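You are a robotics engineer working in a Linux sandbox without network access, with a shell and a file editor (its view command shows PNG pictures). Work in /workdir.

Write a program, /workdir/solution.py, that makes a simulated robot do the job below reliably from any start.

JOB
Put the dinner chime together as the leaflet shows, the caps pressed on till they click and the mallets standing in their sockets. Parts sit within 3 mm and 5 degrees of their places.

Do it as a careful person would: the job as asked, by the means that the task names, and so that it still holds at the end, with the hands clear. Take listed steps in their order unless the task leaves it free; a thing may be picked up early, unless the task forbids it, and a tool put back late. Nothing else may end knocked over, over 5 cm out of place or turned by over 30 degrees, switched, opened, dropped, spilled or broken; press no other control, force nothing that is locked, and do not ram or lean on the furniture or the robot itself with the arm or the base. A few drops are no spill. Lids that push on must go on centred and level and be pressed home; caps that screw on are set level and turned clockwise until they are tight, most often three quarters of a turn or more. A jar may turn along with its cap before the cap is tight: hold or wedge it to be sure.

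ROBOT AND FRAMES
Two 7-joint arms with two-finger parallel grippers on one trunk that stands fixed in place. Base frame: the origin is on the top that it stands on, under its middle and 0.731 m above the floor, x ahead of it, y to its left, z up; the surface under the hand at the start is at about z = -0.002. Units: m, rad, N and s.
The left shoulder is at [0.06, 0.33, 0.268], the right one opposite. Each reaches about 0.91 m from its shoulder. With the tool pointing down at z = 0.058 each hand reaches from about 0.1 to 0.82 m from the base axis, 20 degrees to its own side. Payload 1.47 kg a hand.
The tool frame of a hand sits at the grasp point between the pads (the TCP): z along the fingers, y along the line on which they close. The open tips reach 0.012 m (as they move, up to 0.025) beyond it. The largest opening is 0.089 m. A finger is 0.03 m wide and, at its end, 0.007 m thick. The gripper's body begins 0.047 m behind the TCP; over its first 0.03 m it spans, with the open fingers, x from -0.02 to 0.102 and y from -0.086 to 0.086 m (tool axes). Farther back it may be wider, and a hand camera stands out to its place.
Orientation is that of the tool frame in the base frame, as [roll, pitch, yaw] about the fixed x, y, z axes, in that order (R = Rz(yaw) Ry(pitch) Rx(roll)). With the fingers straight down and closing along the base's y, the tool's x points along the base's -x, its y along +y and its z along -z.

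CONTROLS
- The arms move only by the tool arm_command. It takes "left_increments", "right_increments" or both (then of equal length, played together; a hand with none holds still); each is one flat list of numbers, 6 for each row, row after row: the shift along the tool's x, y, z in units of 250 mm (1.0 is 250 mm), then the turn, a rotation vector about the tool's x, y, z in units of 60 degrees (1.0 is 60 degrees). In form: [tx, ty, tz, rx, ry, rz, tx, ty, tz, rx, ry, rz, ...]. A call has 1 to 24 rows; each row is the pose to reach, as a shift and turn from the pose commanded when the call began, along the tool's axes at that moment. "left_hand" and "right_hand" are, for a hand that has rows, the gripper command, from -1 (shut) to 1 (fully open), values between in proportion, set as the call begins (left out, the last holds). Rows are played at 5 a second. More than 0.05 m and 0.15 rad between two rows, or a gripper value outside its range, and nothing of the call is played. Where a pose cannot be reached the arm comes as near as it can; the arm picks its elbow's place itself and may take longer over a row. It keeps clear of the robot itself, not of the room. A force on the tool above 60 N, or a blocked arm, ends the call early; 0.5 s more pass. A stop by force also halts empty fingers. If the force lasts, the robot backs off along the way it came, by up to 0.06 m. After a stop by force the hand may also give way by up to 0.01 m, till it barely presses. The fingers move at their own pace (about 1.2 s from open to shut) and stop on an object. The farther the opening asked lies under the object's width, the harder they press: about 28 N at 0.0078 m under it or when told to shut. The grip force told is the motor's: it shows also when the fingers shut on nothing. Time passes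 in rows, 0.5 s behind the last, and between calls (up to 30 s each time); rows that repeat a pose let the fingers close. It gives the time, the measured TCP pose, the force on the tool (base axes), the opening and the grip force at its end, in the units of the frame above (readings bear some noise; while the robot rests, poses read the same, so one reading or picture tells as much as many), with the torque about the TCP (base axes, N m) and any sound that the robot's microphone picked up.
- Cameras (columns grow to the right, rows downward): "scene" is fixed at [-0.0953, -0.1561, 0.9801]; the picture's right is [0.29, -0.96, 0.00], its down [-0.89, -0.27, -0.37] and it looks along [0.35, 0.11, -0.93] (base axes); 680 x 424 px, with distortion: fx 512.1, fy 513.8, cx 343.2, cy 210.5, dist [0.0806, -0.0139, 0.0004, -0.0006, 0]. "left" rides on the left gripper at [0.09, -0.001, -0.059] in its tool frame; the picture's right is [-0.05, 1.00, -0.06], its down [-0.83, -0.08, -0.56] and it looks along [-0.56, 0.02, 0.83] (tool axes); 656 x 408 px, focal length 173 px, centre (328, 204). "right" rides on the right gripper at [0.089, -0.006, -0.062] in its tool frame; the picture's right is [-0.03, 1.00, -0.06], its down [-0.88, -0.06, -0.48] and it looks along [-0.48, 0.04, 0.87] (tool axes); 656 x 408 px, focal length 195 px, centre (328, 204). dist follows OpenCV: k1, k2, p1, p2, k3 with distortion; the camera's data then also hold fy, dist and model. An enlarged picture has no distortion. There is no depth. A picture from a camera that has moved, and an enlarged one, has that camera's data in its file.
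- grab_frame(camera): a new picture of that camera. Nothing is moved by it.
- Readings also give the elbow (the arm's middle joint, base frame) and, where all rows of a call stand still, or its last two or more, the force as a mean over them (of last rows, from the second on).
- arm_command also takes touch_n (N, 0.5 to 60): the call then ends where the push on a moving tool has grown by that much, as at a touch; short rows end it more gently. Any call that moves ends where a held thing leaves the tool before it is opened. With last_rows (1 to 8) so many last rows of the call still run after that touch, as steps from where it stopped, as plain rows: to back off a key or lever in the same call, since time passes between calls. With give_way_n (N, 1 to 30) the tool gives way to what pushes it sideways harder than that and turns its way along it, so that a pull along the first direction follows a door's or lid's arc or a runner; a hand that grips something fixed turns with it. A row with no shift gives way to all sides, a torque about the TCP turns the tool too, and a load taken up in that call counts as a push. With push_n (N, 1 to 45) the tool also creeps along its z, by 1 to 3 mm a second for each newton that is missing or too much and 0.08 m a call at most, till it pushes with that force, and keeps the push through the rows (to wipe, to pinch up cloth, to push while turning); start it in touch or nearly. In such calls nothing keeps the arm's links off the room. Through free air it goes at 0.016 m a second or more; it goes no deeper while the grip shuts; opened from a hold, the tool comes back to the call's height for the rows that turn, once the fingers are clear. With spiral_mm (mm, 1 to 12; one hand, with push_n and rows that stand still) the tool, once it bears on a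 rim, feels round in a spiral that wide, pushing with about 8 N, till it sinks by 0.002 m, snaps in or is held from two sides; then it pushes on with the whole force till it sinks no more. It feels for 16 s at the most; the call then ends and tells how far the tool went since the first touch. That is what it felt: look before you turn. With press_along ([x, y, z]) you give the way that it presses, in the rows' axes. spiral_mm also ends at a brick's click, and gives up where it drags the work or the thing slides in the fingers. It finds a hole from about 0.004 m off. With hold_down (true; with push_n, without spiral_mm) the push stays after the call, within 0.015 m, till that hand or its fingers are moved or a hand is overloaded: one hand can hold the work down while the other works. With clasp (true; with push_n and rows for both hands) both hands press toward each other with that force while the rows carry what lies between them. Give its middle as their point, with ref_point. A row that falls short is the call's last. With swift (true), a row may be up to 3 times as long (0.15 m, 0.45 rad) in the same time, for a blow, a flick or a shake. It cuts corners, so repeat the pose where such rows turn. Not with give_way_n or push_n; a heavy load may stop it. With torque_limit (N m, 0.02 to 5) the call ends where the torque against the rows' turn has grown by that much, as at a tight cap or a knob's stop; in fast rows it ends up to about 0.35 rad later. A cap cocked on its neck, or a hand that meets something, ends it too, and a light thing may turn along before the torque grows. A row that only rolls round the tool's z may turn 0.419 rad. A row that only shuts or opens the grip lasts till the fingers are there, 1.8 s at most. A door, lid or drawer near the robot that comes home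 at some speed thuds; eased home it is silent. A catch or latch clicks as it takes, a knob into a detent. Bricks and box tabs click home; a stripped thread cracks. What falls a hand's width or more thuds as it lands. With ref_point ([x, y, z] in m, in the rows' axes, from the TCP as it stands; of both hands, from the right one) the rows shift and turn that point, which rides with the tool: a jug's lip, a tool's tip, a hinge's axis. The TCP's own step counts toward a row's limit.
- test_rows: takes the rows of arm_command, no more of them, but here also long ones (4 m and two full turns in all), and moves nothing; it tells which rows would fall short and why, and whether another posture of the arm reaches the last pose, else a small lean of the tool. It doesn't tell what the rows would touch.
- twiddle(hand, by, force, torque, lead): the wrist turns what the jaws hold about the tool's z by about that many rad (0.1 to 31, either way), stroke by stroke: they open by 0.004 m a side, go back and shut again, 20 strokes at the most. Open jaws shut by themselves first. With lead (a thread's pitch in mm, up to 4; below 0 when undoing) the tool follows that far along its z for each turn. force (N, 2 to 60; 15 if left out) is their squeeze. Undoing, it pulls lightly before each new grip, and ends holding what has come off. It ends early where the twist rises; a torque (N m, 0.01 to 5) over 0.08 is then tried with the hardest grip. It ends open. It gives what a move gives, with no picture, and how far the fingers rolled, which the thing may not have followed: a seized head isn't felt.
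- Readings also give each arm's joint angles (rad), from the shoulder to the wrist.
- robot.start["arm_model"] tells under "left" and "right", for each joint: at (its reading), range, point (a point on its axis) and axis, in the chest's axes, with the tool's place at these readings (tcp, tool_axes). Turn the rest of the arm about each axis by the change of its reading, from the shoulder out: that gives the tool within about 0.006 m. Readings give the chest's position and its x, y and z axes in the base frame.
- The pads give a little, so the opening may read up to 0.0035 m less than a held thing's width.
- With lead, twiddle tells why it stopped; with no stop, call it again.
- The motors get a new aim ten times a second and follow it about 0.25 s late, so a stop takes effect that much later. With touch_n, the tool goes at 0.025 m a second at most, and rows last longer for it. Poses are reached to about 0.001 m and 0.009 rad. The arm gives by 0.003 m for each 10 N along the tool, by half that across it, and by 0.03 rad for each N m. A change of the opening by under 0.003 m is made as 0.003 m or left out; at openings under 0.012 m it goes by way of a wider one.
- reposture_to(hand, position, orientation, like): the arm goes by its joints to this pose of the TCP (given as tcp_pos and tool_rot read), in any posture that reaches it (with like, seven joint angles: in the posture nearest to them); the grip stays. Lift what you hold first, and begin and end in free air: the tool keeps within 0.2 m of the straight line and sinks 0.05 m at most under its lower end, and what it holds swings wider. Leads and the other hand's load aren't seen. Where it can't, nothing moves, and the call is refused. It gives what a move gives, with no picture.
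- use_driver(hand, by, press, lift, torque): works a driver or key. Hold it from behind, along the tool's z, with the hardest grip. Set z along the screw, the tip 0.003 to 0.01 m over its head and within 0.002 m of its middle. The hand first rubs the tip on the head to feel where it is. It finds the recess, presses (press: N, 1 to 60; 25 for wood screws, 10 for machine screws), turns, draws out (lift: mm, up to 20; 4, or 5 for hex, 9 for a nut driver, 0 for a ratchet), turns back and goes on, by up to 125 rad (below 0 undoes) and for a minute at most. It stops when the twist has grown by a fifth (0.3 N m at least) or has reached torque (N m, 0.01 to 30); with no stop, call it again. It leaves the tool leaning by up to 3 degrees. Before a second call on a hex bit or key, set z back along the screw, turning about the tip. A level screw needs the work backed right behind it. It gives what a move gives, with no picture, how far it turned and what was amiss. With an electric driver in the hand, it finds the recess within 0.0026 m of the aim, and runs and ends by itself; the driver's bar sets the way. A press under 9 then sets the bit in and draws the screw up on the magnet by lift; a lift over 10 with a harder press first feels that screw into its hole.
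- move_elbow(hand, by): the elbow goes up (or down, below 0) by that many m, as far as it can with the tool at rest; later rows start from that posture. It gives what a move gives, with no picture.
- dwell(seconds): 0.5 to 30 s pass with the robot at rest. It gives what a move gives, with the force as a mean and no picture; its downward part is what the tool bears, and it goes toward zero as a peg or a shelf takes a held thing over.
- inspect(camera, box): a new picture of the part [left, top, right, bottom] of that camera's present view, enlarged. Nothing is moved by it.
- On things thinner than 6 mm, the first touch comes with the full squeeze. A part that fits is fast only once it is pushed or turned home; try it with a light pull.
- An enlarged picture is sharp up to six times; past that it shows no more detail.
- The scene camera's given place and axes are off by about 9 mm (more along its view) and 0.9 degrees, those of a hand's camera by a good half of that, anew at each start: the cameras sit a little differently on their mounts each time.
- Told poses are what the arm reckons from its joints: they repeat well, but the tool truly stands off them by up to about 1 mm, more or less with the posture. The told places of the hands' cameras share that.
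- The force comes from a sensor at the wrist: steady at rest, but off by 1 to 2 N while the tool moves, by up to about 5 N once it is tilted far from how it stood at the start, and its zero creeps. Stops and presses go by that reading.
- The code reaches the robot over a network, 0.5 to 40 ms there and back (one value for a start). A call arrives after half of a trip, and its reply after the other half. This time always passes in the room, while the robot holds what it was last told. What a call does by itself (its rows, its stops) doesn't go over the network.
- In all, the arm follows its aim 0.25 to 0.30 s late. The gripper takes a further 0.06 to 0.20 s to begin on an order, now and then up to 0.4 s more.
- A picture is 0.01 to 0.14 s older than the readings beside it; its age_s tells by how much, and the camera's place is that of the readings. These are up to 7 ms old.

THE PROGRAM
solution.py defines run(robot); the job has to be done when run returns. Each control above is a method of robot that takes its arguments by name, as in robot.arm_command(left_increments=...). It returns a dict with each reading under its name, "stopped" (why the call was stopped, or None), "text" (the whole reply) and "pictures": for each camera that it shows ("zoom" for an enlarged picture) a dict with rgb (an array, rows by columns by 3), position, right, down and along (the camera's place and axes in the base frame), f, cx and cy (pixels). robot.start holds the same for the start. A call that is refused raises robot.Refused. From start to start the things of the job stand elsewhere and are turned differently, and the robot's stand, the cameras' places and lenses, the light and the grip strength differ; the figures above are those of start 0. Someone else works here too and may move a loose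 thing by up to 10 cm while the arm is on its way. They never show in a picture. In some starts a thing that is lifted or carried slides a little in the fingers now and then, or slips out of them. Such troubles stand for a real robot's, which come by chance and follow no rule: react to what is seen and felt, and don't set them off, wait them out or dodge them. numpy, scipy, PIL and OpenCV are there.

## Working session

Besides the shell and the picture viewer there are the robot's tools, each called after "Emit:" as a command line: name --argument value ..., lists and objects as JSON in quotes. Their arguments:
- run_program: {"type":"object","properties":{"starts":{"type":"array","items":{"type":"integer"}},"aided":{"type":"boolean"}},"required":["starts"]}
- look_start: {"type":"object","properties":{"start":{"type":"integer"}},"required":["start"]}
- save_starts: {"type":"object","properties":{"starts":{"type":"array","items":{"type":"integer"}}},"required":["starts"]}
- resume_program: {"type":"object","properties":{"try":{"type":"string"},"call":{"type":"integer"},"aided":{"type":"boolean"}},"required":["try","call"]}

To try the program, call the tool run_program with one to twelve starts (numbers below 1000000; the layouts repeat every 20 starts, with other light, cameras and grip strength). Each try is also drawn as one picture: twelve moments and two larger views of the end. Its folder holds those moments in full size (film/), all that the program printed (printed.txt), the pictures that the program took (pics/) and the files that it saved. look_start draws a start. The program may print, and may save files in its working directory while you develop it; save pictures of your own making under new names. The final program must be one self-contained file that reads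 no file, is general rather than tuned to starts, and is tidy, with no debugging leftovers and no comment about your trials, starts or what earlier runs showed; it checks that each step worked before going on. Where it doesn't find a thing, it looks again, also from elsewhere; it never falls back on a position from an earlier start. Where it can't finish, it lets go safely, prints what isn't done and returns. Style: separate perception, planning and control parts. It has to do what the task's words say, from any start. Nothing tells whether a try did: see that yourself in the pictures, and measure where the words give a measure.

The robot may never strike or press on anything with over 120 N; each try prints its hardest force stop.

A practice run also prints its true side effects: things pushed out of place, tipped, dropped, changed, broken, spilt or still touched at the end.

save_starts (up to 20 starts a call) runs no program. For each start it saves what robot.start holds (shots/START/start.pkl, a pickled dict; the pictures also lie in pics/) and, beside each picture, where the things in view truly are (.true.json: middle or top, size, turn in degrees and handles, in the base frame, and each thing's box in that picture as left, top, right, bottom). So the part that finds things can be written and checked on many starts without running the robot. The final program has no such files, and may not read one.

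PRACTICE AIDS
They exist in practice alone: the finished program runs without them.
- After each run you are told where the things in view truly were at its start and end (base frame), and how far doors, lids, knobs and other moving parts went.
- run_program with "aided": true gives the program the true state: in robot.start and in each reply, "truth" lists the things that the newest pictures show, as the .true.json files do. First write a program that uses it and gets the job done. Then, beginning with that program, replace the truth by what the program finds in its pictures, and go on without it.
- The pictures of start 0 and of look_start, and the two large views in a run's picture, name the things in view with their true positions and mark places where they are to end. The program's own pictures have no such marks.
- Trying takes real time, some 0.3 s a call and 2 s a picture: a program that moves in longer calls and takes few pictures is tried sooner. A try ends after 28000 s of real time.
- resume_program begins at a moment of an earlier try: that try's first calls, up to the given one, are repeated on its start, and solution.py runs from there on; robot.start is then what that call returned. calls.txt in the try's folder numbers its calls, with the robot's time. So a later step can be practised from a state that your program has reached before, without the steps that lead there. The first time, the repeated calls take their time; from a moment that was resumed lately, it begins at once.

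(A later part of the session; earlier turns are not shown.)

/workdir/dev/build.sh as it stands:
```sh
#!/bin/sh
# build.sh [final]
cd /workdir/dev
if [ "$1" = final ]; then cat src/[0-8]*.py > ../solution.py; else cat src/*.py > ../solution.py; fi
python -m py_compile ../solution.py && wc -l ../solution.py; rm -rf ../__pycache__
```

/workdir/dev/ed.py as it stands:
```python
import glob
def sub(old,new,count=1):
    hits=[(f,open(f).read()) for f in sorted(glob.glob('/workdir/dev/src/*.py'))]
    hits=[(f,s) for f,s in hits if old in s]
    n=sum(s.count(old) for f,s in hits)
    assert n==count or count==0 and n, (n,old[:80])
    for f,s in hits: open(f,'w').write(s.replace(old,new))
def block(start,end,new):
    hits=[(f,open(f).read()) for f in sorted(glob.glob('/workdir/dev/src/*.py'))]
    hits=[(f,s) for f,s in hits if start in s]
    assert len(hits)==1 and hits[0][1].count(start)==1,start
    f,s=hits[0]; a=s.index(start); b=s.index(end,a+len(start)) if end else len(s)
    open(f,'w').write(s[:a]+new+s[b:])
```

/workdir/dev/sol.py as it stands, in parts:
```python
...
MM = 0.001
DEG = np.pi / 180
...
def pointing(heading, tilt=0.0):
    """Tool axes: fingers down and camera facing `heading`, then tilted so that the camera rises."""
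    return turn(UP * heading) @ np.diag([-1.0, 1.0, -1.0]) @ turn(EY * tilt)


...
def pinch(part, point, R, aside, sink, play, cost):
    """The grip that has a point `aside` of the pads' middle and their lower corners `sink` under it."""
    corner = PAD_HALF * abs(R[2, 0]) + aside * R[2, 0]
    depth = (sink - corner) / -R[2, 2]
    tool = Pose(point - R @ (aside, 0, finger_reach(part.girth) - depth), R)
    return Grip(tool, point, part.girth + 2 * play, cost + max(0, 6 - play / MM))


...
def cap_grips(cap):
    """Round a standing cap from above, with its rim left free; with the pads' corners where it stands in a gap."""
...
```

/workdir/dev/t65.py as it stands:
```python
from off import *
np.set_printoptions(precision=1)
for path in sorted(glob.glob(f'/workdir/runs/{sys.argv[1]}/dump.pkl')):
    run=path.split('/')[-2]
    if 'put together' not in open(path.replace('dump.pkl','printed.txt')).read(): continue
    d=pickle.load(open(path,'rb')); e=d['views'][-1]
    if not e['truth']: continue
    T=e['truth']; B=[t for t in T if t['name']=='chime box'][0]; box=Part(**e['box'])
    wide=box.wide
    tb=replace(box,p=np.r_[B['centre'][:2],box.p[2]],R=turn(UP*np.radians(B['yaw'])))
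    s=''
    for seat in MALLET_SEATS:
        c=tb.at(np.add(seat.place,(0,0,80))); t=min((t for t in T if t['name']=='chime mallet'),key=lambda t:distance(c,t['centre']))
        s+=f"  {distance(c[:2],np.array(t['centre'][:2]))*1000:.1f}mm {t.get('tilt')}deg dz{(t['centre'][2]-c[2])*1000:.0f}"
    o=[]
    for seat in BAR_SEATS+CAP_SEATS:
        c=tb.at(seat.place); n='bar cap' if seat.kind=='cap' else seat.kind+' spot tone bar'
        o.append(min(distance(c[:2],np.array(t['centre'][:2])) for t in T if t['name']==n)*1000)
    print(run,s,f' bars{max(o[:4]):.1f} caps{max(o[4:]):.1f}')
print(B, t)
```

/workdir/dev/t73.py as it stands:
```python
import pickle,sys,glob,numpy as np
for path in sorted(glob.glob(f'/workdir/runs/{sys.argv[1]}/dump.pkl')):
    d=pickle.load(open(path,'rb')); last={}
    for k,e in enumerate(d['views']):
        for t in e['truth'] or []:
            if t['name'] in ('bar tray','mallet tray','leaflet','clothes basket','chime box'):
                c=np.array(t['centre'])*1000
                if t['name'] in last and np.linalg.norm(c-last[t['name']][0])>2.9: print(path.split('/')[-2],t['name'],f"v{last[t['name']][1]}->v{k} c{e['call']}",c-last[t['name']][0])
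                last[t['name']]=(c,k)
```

Emit:
run_program --starts '[235]' --aided true

```text
start 235: the program ran to its end; ended at 15 s after 17 calls; force stops 0; side effects: none; picture: runs/052_start235/film.png
truly, at the start (base frame, m): chime box middle [0.287, -0.051, 0.029], turned -79.0 degrees; red spot tone bar middle [0.256, 0.187, 0.014], turned -89.0 degrees; yellow spot tone bar middle [0.253, 0.289, 0.014], turned 95.0 degrees; green spot tone bar middle [0.26, 0.14, 0.014], turned -83.0 degrees; blue spot tone bar middle [0.255, 0.24, 0.014], turned 96.0 degrees; chime mallet middle [0.298, -0.335, 0.016], turned -84.0 degrees; chime mallet middle [0.303, -0.386, 0.016], turned -84.0 degrees; bar cap middle [0.207, -0.211, 0.004], turned -96.0 degrees; bar cap middle [0.315, -0.192, 0.004], turned 3.0 degrees; bar cap middle [0.147, -0.29, 0.004], turned 96.0 degrees; bar cap middle [0.355, -0.266, 0.01], turned -113.0 degrees; leaflet middle [0.505, 0.007, 0.126], turned -84.0 degrees; mallet tray middle [0.304, -0.335, 0.007], turned -84.0 degrees; bar tray middle [0.254, 0.211, 0.004], turned -85.0 degrees; yellow t-shirt middle [0.441, -0.546, 0.031], its own corners (two of the hem, then the upper outer ends) [[0.431, -0.472, 0.002], [0.444, -0.539, 0.002], [0.352, -0.6, 0.002], [0.51, -0.488, 0.002]], the middle of its top edge [0.426, -0.626, 0.006], 20% lying open; clothes basket middle [0.432, -0.544, 0.034], turned -175.0 degrees
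truly, at the end (base frame, m): chime box middle [0.287, -0.051, 0.029], turned -79.0 degrees; red spot tone bar middle [0.256, 0.187, 0.014], turned -89.0 degrees; yellow spot tone bar middle [0.253, 0.289, 0.014], turned 95.0 degrees; green spot tone bar middle [0.26, 0.14, 0.014], turned -83.0 degrees; blue spot tone bar middle [0.255, 0.24, 0.014], turned 96.0 degrees; chime mallet middle [0.298, -0.335, 0.016], turned -84.0 degrees; chime mallet middle [0.303, -0.386, 0.016], turned -84.0 degrees; bar cap middle [0.207, -0.211, 0.004], turned -96.0 degrees; bar cap middle [0.315, -0.192, 0.004], turned 3.0 degrees; bar cap middle [0.147, -0.29, 0.004], turned 96.0 degrees; bar cap middle [0.355, -0.266, 0.01], turned -113.0 degrees; mallet tray middle [0.304, -0.335, 0.007], turned -84.0 degrees; bar tray middle [0.254, 0.211, 0.004], turned -85.0 degrees; clothes basket middle [0.432, -0.544, 0.034], turned -175.0 degrees; yellow t-shirt middle [0.441, -0.546, 0.031], its own corners (two of the hem, then the upper outer ends) [[0.431, -0.472, 0.002], [0.444, -0.539, 0.002], [0.352, -0.6, 0.002], [0.51, -0.488, 0.002]], the middle of its top edge [0.426, -0.626, 0.006], 20% lying open
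```

```bash
cd /workdir/dev && ./build.sh final; cat $(ls -d ../runs/*_start235 | tail -1)/probe.txt
```

```text
2219 ../solution.py
w 0.089
level every row is in reach
level+down every row is in reach
down every row is in reach
down2 every row is in reach
w 0.029
level every row is in reach
level+down : row 15, 16 (row 15: the arm would meet the robot's body; short by 0.008 m and 0.0 rad; another posture of the arm reaches the last pose)
down : row 11, 12, 13, 14, 15, 16, 17, 18 (row 11: the arm would meet the robot's body; short by 0.01 m and 0.0 rad; another posture of the arm reac
down2 : row 11, 12 (row 11: the arm would meet the robot's body; short by 0.04 m and 0.0 rad; another posture of the arm reaches the last pose)
0.11 [ 149.7 -287.8  139.1] [ 0.74  -0.874 -0.267  2.953 -0.157  1.545  0.133] [-0.073  -0.47    0.4951]
0.09 [ 149.1 -287.3  118.8] [ 0.73  -0.845 -0.278  3.    -0.169  1.459  0.136] [-0.0691 -0.4642  0.4999]
the right arm did not get to its pose
0.07 [ 149.5 -287.3  110.2] [ 0.728 -0.819 -0.283  3.016 -0.176  1.419  0.134] [-0.0641 -0.4601  0.5049]
the right arm did not get to its pose
0.05 [ 149.4 -287.3  110.2] [ 0.728 -0.82  -0.283  3.016 -0.176  1.421  0.134] [-0.0649 -0.461   0.5051]
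the right arm did not get to its pose
0.03 [ 149.4 -287.3  110.3] [ 0.728 -0.82  -0.283  3.016 -0.176  1.421  0.134] [-0.0649 -0.461   0.5051]
```

```bash
cd /workdir/dev && cat > e64.py <<'E'
from ed import *
block("def cap_grips(cap):","def tipping_grips",'''def cap_grips(cap):
    """Round a standing cap from above, with its rim left free.

    The pads' low corners serve where it stands in a gap, their high corners where the hand has to keep aloof.
    """
    holds = ((0, 0), (0, -8), (0, 8), (0, -12), (0, 12), (-15, 5), (-28, 8), (15, -5), (42, -12))
    holds = [(tilt, aside, sink + min(1.3, abs(tilt) / 22), 2 * (4 - sink))
             for (tilt, aside), sink in product(holds, (4, -0.5))]
    holds += [(tilt, aside, 6.2, 12) for tilt, aside in ((-22, -3), (-15, -11), (15, 11))]
    for heading, (tilt, aside, sink, cost), play in product(np.arange(0, 360, 15), holds, (7, 3)):
        yield pinch(cap, cap.p, pointing(heading * DEG, tilt * DEG), aside * MM, sink * MM * cap.tall, play * MM,
                    abs(tilt) / 8 + aside ** 2 / 20 + cost)


''')
E
python e64.py; ./build.sh
```

```text
2311 ../solution.py
```

Emit:
run_program --starts '[275,267,251,248,256,241]' --aided true

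```text
start 275: the program ran to its end; ended at 797 s after 516 calls; force stops 0; side effects: none; picture: runs/053_start275/film.png
truly, at the start (base frame, m): chime box middle [0.287, -0.051, 0.029], turned -79.0 degrees; red spot tone bar middle [0.256, 0.187, 0.014], turned -89.0 degrees; yellow spot tone bar middle [0.253, 0.289, 0.014], turned 95.0 degrees; green spot tone bar middle [0.26, 0.14, 0.014], turned -83.0 degrees; blue spot tone bar middle [0.255, 0.24, 0.014], turned 96.0 degrees; chime mallet middle [0.298, -0.335, 0.016], turned -84.0 degrees; chime mallet middle [0.303, -0.386, 0.016], turned -84.0 degrees; bar cap middle [0.207, -0.211, 0.004], turned -96.0 degrees; bar cap middle [0.315, -0.192, 0.004], turned 3.0 degrees; bar cap middle [0.147, -0.29, 0.004], turned 96.0 degrees; bar cap middle [0.355, -0.266, 0.01], turned -113.0 degrees; leaflet middle [0.505, 0.007, 0.126], turned -84.0 degrees; mallet tray middle [0.304, -0.335, 0.007], turned -84.0 degrees; bar tray middle [0.254, 0.211, 0.004], turned -85.0 degrees; yellow t-shirt middle [0.441, -0.546, 0.031], its own corners (two of the hem, then the upper outer ends) [[0.431, -0.472, 0.002], [0.444, -0.539, 0.002], [0.352, -0.6, 0.002], [0.51, -0.488, 0.002]], the middle of its top edge [0.426, -0.626, 0.006], 20% lying open; clothes basket middle [0.432, -0.544, 0.034], turned -175.0 degrees
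truly, at the end (base frame, m): chime box middle [0.287, -0.051, 0.029], turned -79.0 degrees; red spot tone bar middle [0.272, 0.033, 0.046], turned -79.0 degrees; yellow spot tone bar middle [0.282, -0.016, 0.046], turned -80.0 degrees; green spot tone bar middle [0.291, -0.064, 0.046], turned -80.0 degrees; blue spot tone bar middle [0.299, -0.113, 0.046], turned 101.0 degrees; chime mallet middle [0.36, -0.133, 0.082], turned -25.0 degrees; chime mallet middle [0.286, -0.147, 0.082], turned -5.0 degrees; bar cap middle [0.32, 0.042, 0.058], turned -165.0 degrees; bar cap middle [0.333, -0.105, 0.058], turned 13.0 degrees; bar cap middle [0.324, -0.007, 0.058], turned -133.0 degrees; bar cap middle [0.328, -0.056, 0.058], turned -87.0 degrees; mallet tray middle [0.304, -0.335, 0.007], turned -84.0 degrees; yellow t-shirt middle [0.441, -0.546, 0.031], its own corners (two of the hem, then the upper outer ends) [[0.431, -0.472, 0.002], [0.444, -0.539, 0.002], [0.352, -0.6, 0.002], [0.51, -0.488, 0.002]], the middle of its top edge [0.426, -0.626, 0.006], 20% lying open; clothes basket middle [0.432, -0.544, 0.034], turned -175.0 degrees; bar tray middle [0.254, 0.211, 0.004], turned -85.0 degrees
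The chime is put together.
clock 797 calls 516 views 116 cpu 55

start 267: the program ran to its end; ended at 888 s after 541 calls; force stops 0; side effects: none; picture: runs/053_start267/film.png
truly, at the start (base frame, m): chime box middle [0.211, -0.01, 0.028], turned 48.0 degrees; red spot tone bar middle [0.268, 0.25, 0.01], turned 93.0 degrees; yellow spot tone bar middle [0.265, 0.368, 0.01], turned 94.0 degrees; green spot tone bar middle [0.271, 0.199, 0.01], turned 93.0 degrees; blue spot tone bar middle [0.265, 0.301, 0.01], turned 93.0 degrees; chime mallet middle [0.26, -0.256, 0.012], turned -90.0 degrees; chime mallet middle [0.261, -0.308, 0.012], turned -90.0 degrees; bar cap middle [0.136, -0.196, 0.001], turned -100.0 degrees; bar cap middle [0.257, -0.183, 0.006], turned 45.0 degrees; bar cap middle [0.135, -0.157, 0.001], turned -158.0 degrees; bar cap middle [0.348, -0.217, 0.006], turned 145.0 degrees; leaflet middle [0.495, -0.025, 0.124], turned -91.0 degrees; mallet tray middle [0.267, -0.256, 0.003], turned -90.0 degrees; bar tray middle [0.267, 0.276, -0.001], turned -87.0 degrees; yellow t-shirt middle [0.397, -0.475, 0.026], its own corners (two of the hem, then the upper outer ends) [[0.392, -0.401, -0.002], [0.399, -0.469, -0.002], [0.305, -0.522, -0.002], [0.468, -0.423, -0.002]], the middle of its top edge [0.376, -0.554, 0.001], 20% lying open; clothes basket middle [0.388, -0.472, 0.031], turned -180.0 degrees
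truly, at the end (base frame, m): chime box middle [0.211, -0.009, 0.028], turned 48.0 degrees; red spot tone bar middle [0.153, -0.073, 0.047], turned 48.0 degrees; yellow spot tone bar middle [0.186, -0.036, 0.047], turned 48.0 degrees; green spot tone bar middle [0.219, 0.001, 0.047], turned -132.0 degrees; blue spot tone bar middle [0.253, 0.038, 0.047], turned 48.0 degrees; chime mallet middle [0.232, 0.099, 0.089], turned 117.0 degrees; chime mallet middle [0.288, 0.048, 0.089], turned 37.0 degrees; bar cap middle [0.191, 0.027, 0.061], turned -105.0 degrees; bar cap middle [0.227, 0.061, 0.061], turned 83.0 degrees; bar cap middle [0.117, -0.039, 0.061], turned 40.0 degrees; bar cap middle [0.154, -0.007, 0.061], turned -157.0 degrees; yellow t-shirt middle [0.397, -0.475, 0.025], its own corners (two of the hem, then the upper outer ends) [[0.392, -0.402, -0.002], [0.4, -0.469, -0.002], [0.306, -0.522, -0.002], [0.468, -0.424, -0.002]], the middle of its top edge [0.376, -0.554, 0.001], 20% lying open; clothes basket middle [0.388, -0.473, 0.031], turned -180.0 degrees; bar tray middle [0.267, 0.276, -0.001], turned -87.0 degrees; mallet tray middle [0.267, -0.255, 0.003], turned -90.0 degrees
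While fitting the first mallet: the fingers did not get round it.
The chime is put together.
clock 888 calls 541 views 134 cpu 65

start 251: the program ran to its end; ended at 761 s after 472 calls; force stops 0; side effects: none; picture: runs/053_start251/film.png
truly, at the start (base frame, m): chime box middle [0.24, 0.022, 0.031], turned 159.0 degrees; red spot tone bar middle [0.256, 0.33, 0.017], turned -83.0 degrees; yellow spot tone bar middle [0.262, 0.286, 0.017], turned 97.0 degrees; green spot tone bar middle [0.252, 0.386, 0.017], turned 104.0 degrees; blue spot tone bar middle [0.267, 0.242, 0.017], turned -83.0 degrees; chime mallet middle [0.291, -0.231, 0.02], turned -87.0 degrees; chime mallet middle [0.294, -0.286, 0.02], turned -87.0 degrees; bar cap middle [0.278, -0.113, 0.007], turned 71.0 degrees; bar cap middle [0.207, -0.185, 0.013], turned -30.0 degrees; bar cap middle [0.169, -0.15, 0.007], turned -64.0 degrees; bar cap middle [0.369, -0.184, 0.013], turned 39.0 degrees; leaflet middle [0.51, -0.027, 0.129], turned -83.0 degrees; mallet tray middle [0.297, -0.232, 0.01], turned -87.0 degrees; yellow t-shirt middle [0.435, -0.424, 0.033], its own corners (two of the hem, then the upper outer ends) [[0.427, -0.351, 0.005], [0.438, -0.418, 0.005], [0.346, -0.475, 0.005], [0.503, -0.37, 0.005]], the middle of its top edge [0.418, -0.503, 0.008], 20% lying open; clothes basket middle [0.426, -0.422, 0.039], turned -177.0 degrees; bar tray middle [0.259, 0.308, 0.007], turned -83.0 degrees
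truly, at the end (base frame, m): chime box middle [0.24, 0.022, 0.031], turned 159.0 degrees; red spot tone bar middle [0.325, -0.009, 0.048], turned 159.0 degrees; yellow spot tone bar middle [0.277, 0.009, 0.048], turned -21.0 degrees; green spot tone bar middle [0.228, 0.027, 0.048], turned -21.0 degrees; blue spot tone bar middle [0.179, 0.046, 0.048], turned -21.0 degrees; chime mallet middle [0.154, 0.076, 0.085], turned 51.0 degrees; chime mallet middle [0.126, 0.001, 0.085], turned 52.0 degrees; bar cap middle [0.213, -0.012, 0.061], turned 121.0 degrees; bar cap middle [0.165, 0.011, 0.061], turned 5.0 degrees; bar cap middle [0.307, -0.059, 0.061], turned -76.0 degrees; bar cap middle [0.26, -0.035, 0.061], turned 68.0 degrees; yellow t-shirt middle [0.435, -0.424, 0.033], its own corners (two of the hem, then the upper outer ends) [[0.427, -0.351, 0.005], [0.438, -0.418, 0.005], [0.346, -0.475, 0.005], [0.503, -0.37, 0.005]], the middle of its top edge [0.418, -0.503, 0.008], 20% lying open; clothes basket middle [0.426, -0.422, 0.039], turned -177.0 degrees; bar tray middle [0.259, 0.308, 0.007], turned -83.0 degrees; mallet tray middle [0.297, -0.231, 0.01], turned -87.0 degrees
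The chime is put together.
clock 761 calls 472 views 119 cpu 53

start 248: the program ran to its end; ended at 798 s after 505 calls; force stops 0; side effects: none; picture: runs/053_start248/film.png
truly, at the start (base frame, m): chime box middle [0.265, -0.021, 0.033], turned -5.0 degrees; red spot tone bar middle [0.29, 0.336, 0.016], turned -90.0 degrees; yellow spot tone bar middle [0.295, 0.176, 0.016], turned -92.0 degrees; green spot tone bar middle [0.297, 0.226, 0.016], turned 88.0 degrees; blue spot tone bar middle [0.284, 0.279, 0.016], turned 83.0 degrees; chime mallet middle [0.357, -0.282, 0.019], turned 5.0 degrees; chime mallet middle [0.409, -0.278, 0.019], turned 5.0 degrees; bar cap middle [0.323, -0.188, 0.013], turned -174.0 degrees; bar cap middle [0.355, -0.181, 0.013], turned -22.0 degrees; bar cap middle [0.332, -0.343, 0.013], turned -119.0 degrees; bar cap middle [0.299, -0.228, 0.013], turned 77.0 degrees; leaflet middle [0.561, 0.02, 0.13], turned -85.0 degrees; bar tray middle [0.297, 0.251, 0.006], turned -92.0 degrees; mallet tray middle [0.357, -0.276, 0.01], turned 5.0 degrees
truly, at the end (base frame, m): chime box middle [0.265, -0.021, 0.033], turned -5.0 degrees; red spot tone bar middle [0.181, -0.013, 0.051], turned 175.0 degrees; yellow spot tone bar middle [0.23, -0.018, 0.051], turned 175.0 degrees; green spot tone bar middle [0.279, -0.021, 0.051], turned -5.0 degrees; blue spot tone bar middle [0.328, -0.025, 0.051], turned -5.0 degrees; chime mallet middle [0.364, 0.026, 0.089], turned -141.0 degrees; chime mallet middle [0.358, -0.048, 0.089], turned -1.0 degrees; bar cap middle [0.234, 0.026, 0.064], turned -129.0 degrees; bar cap middle [0.282, 0.017, 0.064], turned 23.0 degrees; bar cap middle [0.33, 0.009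, 0.064], turned -32.0 degrees; bar cap middle [0.185, 0.036, 0.064], turned 38.0 degrees; mallet tray middle [0.357, -0.276, 0.01], turned 5.0 degrees; bar tray middle [0.297, 0.251, 0.006], turned -92.0 degrees; yellow t-shirt middle [0.515, -0.492, 0.033], its own corners (two of the hem, then the upper outer ends) [[0.502, -0.419, 0.005], [0.517, -0.485, 0.005], [0.428, -0.548, 0.005], [0.581, -0.433, 0.005]], the middle of its top edge [0.502, -0.573, 0.008], 21% lying open; clothes basket middle [0.506, -0.49, 0.039], turned -174.0 degrees
The chime is put together.
clock 798 calls 505 views 120 cpu 55

start 256: the program ran to its end; ended at 823 s after 589 calls; force stops 0; side effects: none; picture: runs/053_start256/film.png
truly, at the start (base frame, m): chime box middle [0.179, 0.064, 0.031], turned 106.0 degrees; red spot tone bar middle [0.248, 0.313, 0.015], turned 88.0 degrees; yellow spot tone bar middle [0.267, 0.363, 0.015], turned 85.0 degrees; green spot tone bar middle [0.272, 0.42, 0.015], turned -84.0 degrees; blue spot tone bar middle [0.268, 0.265, 0.015], turned 88.0 degrees; chime mallet middle [0.236, -0.215, 0.017], turned -101.0 degrees; chime mallet middle [0.236, -0.249, 0.017], turned -104.0 degrees; bar cap middle [0.091, -0.21, 0.006], turned -157.0 degrees; bar cap middle [0.097, -0.128, 0.006], turned 90.0 degrees; bar cap middle [0.268, -0.16, 0.011], turned -23.0 degrees; bar cap middle [0.339, -0.186, 0.011], turned 163.0 degrees; leaflet middle [0.501, 0.074, 0.134], turned -92.0 degrees; mallet tray middle [0.254, -0.201, 0.008], turned -104.0 degrees; bar tray middle [0.27, 0.342, 0.005], turned -92.0 degrees; yellow t-shirt middle [0.359, -0.441, 0.033], its own corners (two of the hem, then the upper outer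 ends) [[0.359, -0.364, 0.003], [0.363, -0.434, 0.003], [0.262, -0.484, 0.003], [0.436, -0.392, 0.003]], the middle of its top edge [0.334, -0.52, 0.007], 20% lying open
truly, at the end (base frame, m): chime box middle [0.179, 0.064, 0.031], turned 105.0 degrees; red spot tone bar middle [0.202, -0.017, 0.049], turned 106.0 degrees; yellow spot tone bar middle [0.189, 0.03, 0.049], turned 106.0 degrees; green spot tone bar middle [0.176, 0.076, 0.049], turned -74.0 degrees; blue spot tone bar middle [0.164, 0.124, 0.049], turned 106.0 degrees; chime mallet middle [0.172, 0.159, 0.087], turned 59.0 degrees; chime mallet middle [0.1, 0.139, 0.087], turned -99.0 degrees; bar cap middle [0.147, 0.018, 0.062], turned 179.0 degrees; bar cap middle [0.154, -0.03, 0.062], turned -14.0 degrees; bar cap middle [0.138, 0.067, 0.062], turned -8.0 degrees; bar cap middle [0.129, 0.115, 0.062], turned 57.0 degrees; yellow t-shirt middle [0.359, -0.441, 0.033], its own corners (two of the hem, then the upper outer ends) [[0.359, -0.364, 0.003], [0.363, -0.434, 0.003], [0.262, -0.484, 0.003], [0.436, -0.392, 0.003]], the middle of its top edge [0.334, -0.52, 0.007], 20% lying open; clothes basket middle [0.35, -0.438, 0.035], turned 177.0 degrees; bar tray middle [0.27, 0.342, 0.005], turned -92.0 degrees; mallet tray middle [0.254, -0.2, 0.008], turned -104.0 degrees; leaflet middle [0.501, 0.074, 0.134], turned -92.0 degrees
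While fitting the second mallet: it found no way there; nothing moved.
The chime is put together.
clock 823 calls 589 views 122 cpu 58

start 241: the program ran to its end; ended at 865 s after 530 calls; force stops 0; side effects: none; picture: runs/053_start241/film.png
truly, at the start (base frame, m): chime box middle [0.258, 0.034, 0.036], turned -173.0 degrees; red spot tone bar middle [0.367, 0.414, 0.016], turned -92.0 degrees; yellow spot tone bar middle [0.384, 0.304, 0.016], turned -87.0 degrees; green spot tone bar middle [0.373, 0.348, 0.016], turned -88.0 degrees; blue spot tone bar middle [0.391, 0.238, 0.016], turned -102.0 degrees; chime mallet middle [0.388, -0.276, 0.018], turned -90.0 degrees; chime mallet middle [0.388, -0.33, 0.018], turned -90.0 degrees; bar cap middle [0.216, -0.287, 0.006], turned -167.0 degrees; bar cap middle [0.278, -0.142, 0.006], turned -109.0 degrees; bar cap middle [0.341, -0.162, 0.006], turned 74.0 degrees; bar cap middle [0.454, -0.237, 0.012], turned 97.0 degrees; mallet tray middle [0.396, -0.277, 0.008], turned -91.0 degrees; leaflet middle [0.65, 0.017, 0.149], turned -91.0 degrees; yellow t-shirt middle [0.516, -0.538, 0.036], its own corners (two of the hem, then the upper outer ends) [[0.515, -0.454, 0.004], [0.521, -0.531, 0.004], [0.41, -0.586, 0.003], [0.601, -0.483, 0.003]], the middle of its top edge [0.488, -0.626, 0.007], 21% lying open; clothes basket middle [0.507, -0.534, 0.039], turned 178.0 degrees; bar tray middle [0.382, 0.33, 0.005], turned -87.0 degrees
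truly, at the end (base frame, m): chime box middle [0.258, 0.034, 0.036], turned -173.0 degrees; red spot tone bar middle [0.346, 0.046, 0.056], turned -173.0 degrees; yellow spot tone bar middle [0.296, 0.039, 0.056], turned -173.0 degrees; green spot tone bar middle [0.245, 0.032, 0.056], turned -173.0 degrees; blue spot tone bar middle [0.194, 0.024, 0.056], turned -173.0 degrees; chime mallet middle [0.158, 0.04, 0.101], turned 95.0 degrees; chime mallet middle [0.168, -0.038, 0.101], turned 135.0 degrees; bar cap middle [0.198, -0.011, 0.071], turned -71.0 degrees; bar cap middle [0.302, -0.007, 0.071], turned -71.0 degrees; bar cap middle [0.25, -0.009, 0.071], turned 152.0 degrees; bar cap middle [0.353, -0.006, 0.071], turned 134.0 degrees; bar tray middle [0.382, 0.33, 0.005], turned -87.0 degrees; mallet tray middle [0.396, -0.276, 0.008], turned -90.0 degrees; yellow t-shirt middle [0.516, -0.538, 0.036], its own corners (two of the hem, then the upper outer ends) [[0.515, -0.454, 0.004], [0.521, -0.531, 0.004], [0.41, -0.586, 0.003], [0.601, -0.483, 0.003]], the middle of its top edge [0.488, -0.626, 0.007], 21% lying open; clothes basket middle [0.507, -0.534, 0.039], turned 178.0 degrees
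While fitting the blue bar: it has slipped out of the fingers.
The chime is put together.
clock 865 calls 530 views 131 cpu 59
```

```bash
cd /workdir/dev && python rep.py '053*' 9; python t65.py '053*' | head -6 | cut -c1-100; python t73.py '053*'
```

```text
== 053_start241
c112 v38 survey left cap m0.86 at[331.4 324.8 11.1] err[ 53.4 466.8 5.1] tilt85.1/0
c112 v38 survey left cap m0.85 at[354.8 325.2 12.5] err[ 76.8 467.2 6.5] tilt80.8/0
c187 v55 held green m0.97 at[244.7 32.2 92.4] err[ 0.7 -0.8 -0. ] tilt0.2/0 dyaw0.2 moved [-0.1 -0. 2.8] [-0.1 0.2 0. ] w29.5/29.6
c211 v62 fitting the blue bar: it has slipped out of the fingers.
c319 v88 track True box m0.61 at[259.3 33.5 45.4] err[ 1.3 -0.5 -1. ] tilt0.0/0 dyaw0.2
c382 v100 SET DOWN
looks per seat [1, 1, 2, 2, 1, 1, 2, 1, 1, 1]
== 053_start248
c404 v96 UNWOUND right
c437 v102 UNWOUND right
looks per seat [1, 1, 1, 1, 1, 1, 1, 1, 1, 3]
== 053_start251
c115 v39 survey left cap m0.86 at[304. 314.7 16.7] err[ 26. 427.7 9.7] tilt82.2/0
c115 v39 survey left cap m0.84 at[310.1 269.7 14.3] err[ 32.1 382.7 7.3] tilt94.8/0
c140 v44 held red m1.00 at[325.6 -10.6 79.5] err[ 0.6 -0.7 -0.1] tilt2.3/2 dyaw0.5 moved [ 1.2 -0.2 3.7] [ 0.1 2.2 -0.1] w30.0/30.1
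c321 v85 choose right cost33.1 rank0 [ 277.7 -125.8 29.9] h90 tilt-22 roll0 top130
c406 v102 choose right cost49.2 rank0 [ 303.7 -278.4 40.9] h-4 tilt37 roll-20 top145
looks per seat [2, 1, 1, 1, 1, 1, 1, 1, 3, 1]
== 053_start256
c75 v22 UNWOUND right
c122 v38 survey left cap m0.81 at[218. 391.2 17.5] err[121. 519.2 11.5] tilt104.5/0
c517 v105 reply None {'right hand out of reach, approached as far as the arm can': 'row 3 (row 3: the arm would meet the other arm; short by
c518 v105 REFUSED reposture_to it found no way there; nothing moved
c518 v105 fitting the second mallet: it found no way there; nothing moved.
c520 v105 reply None {'right hand out of reach, approached as far as the arm can': 'row 1 (row 1: the arm would meet the other arm; short by
c521 v105 UNWOUND right
looks per seat [1, 1, 1, 1, 1, 1, 1, 1, 1, 1]
== 053_start267
c89 v31 survey right cap m0.80 at[157.1 -74.7 46.8] err[22.1 82.3 45.8] tilt91.3/0
c115 v39 survey left cap m0.80 at[157.1 -74.7 46.8] err[22.1 82.3 45.8] tilt91.3/0
c366 v96 held cap m0.93 at[191.5 26.1 80.1] err[-0.5 0.1 0.1] tilt0.5/2 moved [ 2.2 -0. 4.1] [-0.3 0.1 0.1] w14.8/15.1
c447 v113 choose right cost30.9 rank0 [ 271.7 -307.3 32.3] h-180 tilt-28 roll0 top136
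c454 v114 fitting the first mallet: the fingers did not get round it.
looks per seat [1, 1, 1, 1, 1, 2, 2, 1, 1, 1]
== 053_start275
c292 v75 UNWOUND right
c306 v75 choose right cost57.8 rank13 [ 157.9 -284.2 27.6] h-150 tilt-22 roll0 top308
looks per seat [1, 1, 1, 1, 1, 1, 3, 1, 1, 1]
053_start241   1.4mm 0deg dz1  1.6mm 0deg dz1  bars2.2 caps1.2
053_start248   1.1mm 1deg dz-0  0.8mm 0deg dz-0  bars1.8 caps0.9
053_start251   1.4mm 0deg dz0  0.8mm 0deg dz0  bars1.6 caps1.6
053_start256   1.0mm 0deg dz0  0.9mm 1deg dz0  bars1.3 caps0.8
053_start267   0.4mm 0deg dz0  0.8mm 0deg dz0  bars1.2 caps0.7
053_start275   0.6mm 0deg dz-0  0.5mm 0deg dz-0  bars1.8 caps1.1
```

```bash
cd /workdir/dev && rm -rf src_v6 && cp -r src src_v6; grep -E ' c(44[6-9]|45[0-9]|46[0-9]|47[0-9]) ' ../runs/053_start267/log.txt | sed 's/  */ /g' | cut -d' ' -f3- | cut -c1-150 | head -20; echo; grep -E ' c(4[5-9][0-9]|5[0-5][0-9]) ' ../runs/053_start256/log.txt | grep -v 'sits\|track' | sed 's/  */ /g; s/right hand would fall short//' | cut -d' ' -f3- | cut -c1-150 | awk '/short:/{n++; if(n%12!=1) next} {print}' | head -36
```

```text
c446 v113 examine mallet m0.93 at[ 178.8 -307.8 12.7] err[-0.4 0.7 0.4] tilt90.2/90 tall1.022/1.019
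c446 v113 tight 3.0
c447 v113 choose right cost30.9 rank0 [ 271.7 -307.3 32.3] h-180 tilt-28 roll0 top136 q[ 0. -0.6 -0.4 2.8 -0.1 1.1 -2.7]
c451 v113 feel False of-50.9 z72.0 w20.2 F[ 0.2 -0.3 0.1]
c452 v114 hover True mallet m0.87 at[ 179. -308.5 12.7] err[-0.2 0. 0.4] tilt90.2/90 tall1.022/1.019
c453 v114 feel True of-40.0 z37.0 w20.2 F[ 0.1 -0.1 0.2]
c454 v114 PRINT While fitting the first mallet: the fingers did not get round it.
c455 v114 choose right cost2.2 rank0 [ 248.9 -353.9 136.3] h-60 tilt14 roll0 top136 q[-0.2 -0.2 0.2 2.7 0.1 1.1 0. ]
c462 v117 examine mallet m0.93 at[ 178.4 -255.8 12.7] err[0.1 0.7 0.5] tilt90.2/90 tall1.022/1.019
c462 v117 tight 0.0
c463 v117 choose right cost29.3 rank0 [ 277.2 -251.5 33.6] h-3 tilt39 roll-10 top136 q[-0. -0.8 -0.3 2.9 -0. 1.2 -2.3]
c467 v117 feel False of-49.7 z73.5 w16.9 F[ 0. -0.5 0. ]
c468 v118 hover True mallet m0.91 at[ 178.5 -255.8 12.7] err[0.3 0.8 0.5] tilt90.2/90 tall1.022/1.019
c470 v118 feel False of-40.0 z33.6 w16.9 F[ 0.2 -0.1 -0.3]
c472 v118 picked True
c473 v118 choose right cost6.4 rank0 [281.4 125.9 135.1] h-152 tilt-50 roll-0 top179 q[ 0.4 0.1 -0.1 2.5 0.1 1.2 -2.8]
c476 v119 held mallet m0.83 at[229.7 99.2 54. ] err[-0.4 -0.6 0.7] tilt0.7/0 tall1.022/1.019 moved [-1.1 -0.1 1. ] [-0. -0.4 0. ] w7.6/7.6
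c477 v120 track True box m0.92 at[210.9 -9. 37.8] err[-0.1 0. 0.2] tilt0.0/0 dyaw-0.2

c450 v104 held mallet m0.97 at[100.2 141. 55.4] err[ 0.4 0. -0.4] tilt0.1/0 tall0.953/0.950 moved [ 0.6 0.1 -0.4] [-0. 0.1 0. ] w7.7/7.5
c453 v105 feel True of-46.5 z96.5 w7.7 F[0.8 1.4 1.9]
c455 v105 SEATED the first mallet
c456 v105 short: : row 1, 2, 3, 4, 5, 6, 7, 8, 9, 10, 11, 12, 13, 14, 15, 16, 17, 18 (row 1: the arm would meet the other arm; short by 0.006 m and 0.
c468 v105 short: : row 1, 2, 3, 4, 5, 6, 7, 8, 9, 10, 11, 12, 13, 14, 15, 16, 17, 24 (row 1: the arm would meet the other arm; short by 0.005 m and 0.
c480 v105 short: : row 1, 2, 3, 4, 5, 6, 7, 8, 9, 10, 11, 12, 13, 14, 15, 16, 17, 18, 20 (row 1: the arm would meet the other arm; short by 0.008 m an
c492 v105 short: : row 1, 3, 4, 5, 6, 7, 8, 9, 10, 11, 12, 13, 14, 15, 16, 17, 18, 19, 20, 21, 22 (row 1: the arm would meet the other arm; short by 0
c504 v105 short: : row 1, 2, 3, 4, 5, 6, 7, 8, 9, 10, 11, 12, 13, 14, 15, 16, 17, 18, 24 (row 1: the arm would meet the other arm; short by 0.012 m an
c516 v105 short: : row 1, 2, 3, 4, 5, 6, 7, 8, 9, 10, 11, 12, 13, 14, 15, 16, 17, 18, 19, 20 (row 1: the arm would meet the other arm; short by 0.113 
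c517 v105 reply None {'right hand out of reach, approached as far as the arm can': 'row 3 (row 3: the arm would meet the other arm; short by 0.038 m a
c518 v105 REFUSED reposture_to it found no way there; nothing moved
c518 v105 PRINT While fitting the second mallet: it found no way there; nothing moved.
c520 v105 reply None {'right hand out of reach, approached as far as the arm can': 'row 1 (row 1: the arm would meet the other arm; short by 0.038 m a
c521 v105 UNWOUND right
c523 v105 choose right cost6.3 rank0 [ 229.2 -248. 256.3] h-160 tilt-20 roll0 top308 q[-0. -0.7 -0.2 2.4 -0.1 1.5 -2. ]
c530 v108 ROUND [ 200. -360. 0.] ['mallet m0.92 at[ 161.8 -200. 16.4] err[ 0.4 -0.5 -0.4] tilt89.8/90 tall0.950/0.950']
c531 v108 choose right cost2.5 rank0 [ 252.1 -311.7 137.5] h-40 tilt14 roll0 top256 q[-0.1 -0.8 0.4 2.5 0.2 1.7 -0.2]
c538 v111 examine mallet m0.94 at[ 161.4 -200. 16.7] err[ 0. -0.4 -0.4] tilt90.1/90 tall0.950/0.950
c538 v111 tight 0.0
c539 v111 choose right cost13.8 rank0 [ 254.3 -217.9 36.2] h-11 tilt40 roll-0 top137 q[ 0.2 -0.8 -0.2 2.9 -0. 1.2 -2.4]
c542 v111 feel False of-51.4 z76.3 w19.1 F[ 0.1 -0.8 -2.3]
c543 v112 hover True mallet m0.86 at[ 161.7 -200.2 16.7] err[ 0.3 -0.5 -0.4] tilt90.1/90 tall0.950/0.950
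c545 v112 feel False of-40.0 z36.2 w19.1 F[ 0.2 -0.8 -2.2]
c547 v112 picked True
c548 v112 choose right cost2.3 rank0 [226.4 145.4 134.2] h165 tilt-50 roll-0 top160 q[ 0.5 0. -0.2 2.6 0.3 1.2 -2.9]
c551 v113 held mallet m0.99 at[174. 160. 54.1] err[-0. -0.1 -0.9] tilt0.1/0 tall0.950/0.950 moved [ 0.1 -0. 0.4] [-0. -0.2 0. ] w7.3/7.5
c554 v114 feel True of-46.4 z105.8 w7.3 F[ 0.1 -0.7 -2.3]
c556 v114 SEATED the second mallet
c557 v114 choose right cost2.7 rank0 [227.6 -37.4 267.5] h-20 tilt14 roll0 top267 q[0.9 0.5 0. 1.8 0.8 1.4 0.8]
```

```bash
cd /workdir/dev && ./build.sh final && python lint.py; wc -l /workdir/solution.py; ls; cat build.sh
```

```text
2224 ../solution.py
unused ['run']
[('fit', 52), ('standing_things', 37)]
2224 /workdir/solution.py
a.png
b.png
ba0.pkl
ba0.py
build.sh
buildh.sh
buildh2.sh
cal0.pkl
cal1.pkl
cal2.pkl
cal3.pkl
cal4.pkl
cal5.pkl
cal6.pkl
cal7.pkl
cal8.pkl
cal9.pkl
e1.py
e20.py
e21.py
e22.py
e23.py
e24.py
e25.py
e26.py
e27.py
e28.py
e29.py
e30.py
e31.py
e32.py
e33.py
e34.py
e35.py
e36.py
e37.py
e38.py
e39.py
e40.py
e41.py
e42.py
e43.py
e44.py
e45.py
e46.py
e47.py
e48.py
e49.py
e50.py
e51.py
e52.py
e53.py
e54.py
e55.py
e56.py
e57.py
e58.py
e59.py
e60.py
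e61.py
e62.py
e63.py
e64.py
ed.py
end.py
flip.py
geo.py
harness.py
harness2.py
held.pkl
leaf.pkl
lg.sh
lib0.py
lint.py
m0.png
m1.png
m2.png
m3.png
m4.png
meas.py
mkheld.py
mont.py
o_left0.png
o_left4.png
o_right0.png
o_right4.png
off.py
rep.py
resume.py
sol.py
src
src_v1
src_v2
src_v3
src_v4
src_v5
src_v6
stand.pkl
t1.py
t2.py
t20.py
t21.py
t22.py
t23.py
t24.py
t25.py
t26.py
t27.py
t28.py
t29.py
t3.py
t30.py
t31.py
t32.py
t33.py
t34.py
t35.py
t36.py
t37.py
t38.py
t39.py
t4.py
t40.py
t41.py
t42.py
t43.py
t44.py
t45.py
t46.py
t47.py
t48.py
t49.py
t5.py
t50.py
t51.py
t52.py
t53.py
t54.py
t55.py
t56.py
t57.py
t58.py
t59.py
t6.py
t60.py
t61.py
t62.py
t63.py
t64.py
t65.py
t66.py
t67.py
t68.py
t69.py
t7.py
t70.py
t71.py
t72.py
t73.py
t74.py
t75.py
t75b.py
t76.py
t77.py
t8.py
x1.py
#!/bin/sh
# build.sh [final]
cd /workdir/dev
if [ "$1" = final ]; then cat src/[0-8]*.py > ../solution.py; else cat src/*.py > ../solution.py; fi
python -m py_compile ../solution.py && wc -l ../solution.py; rm -rf ../__pycache__
```

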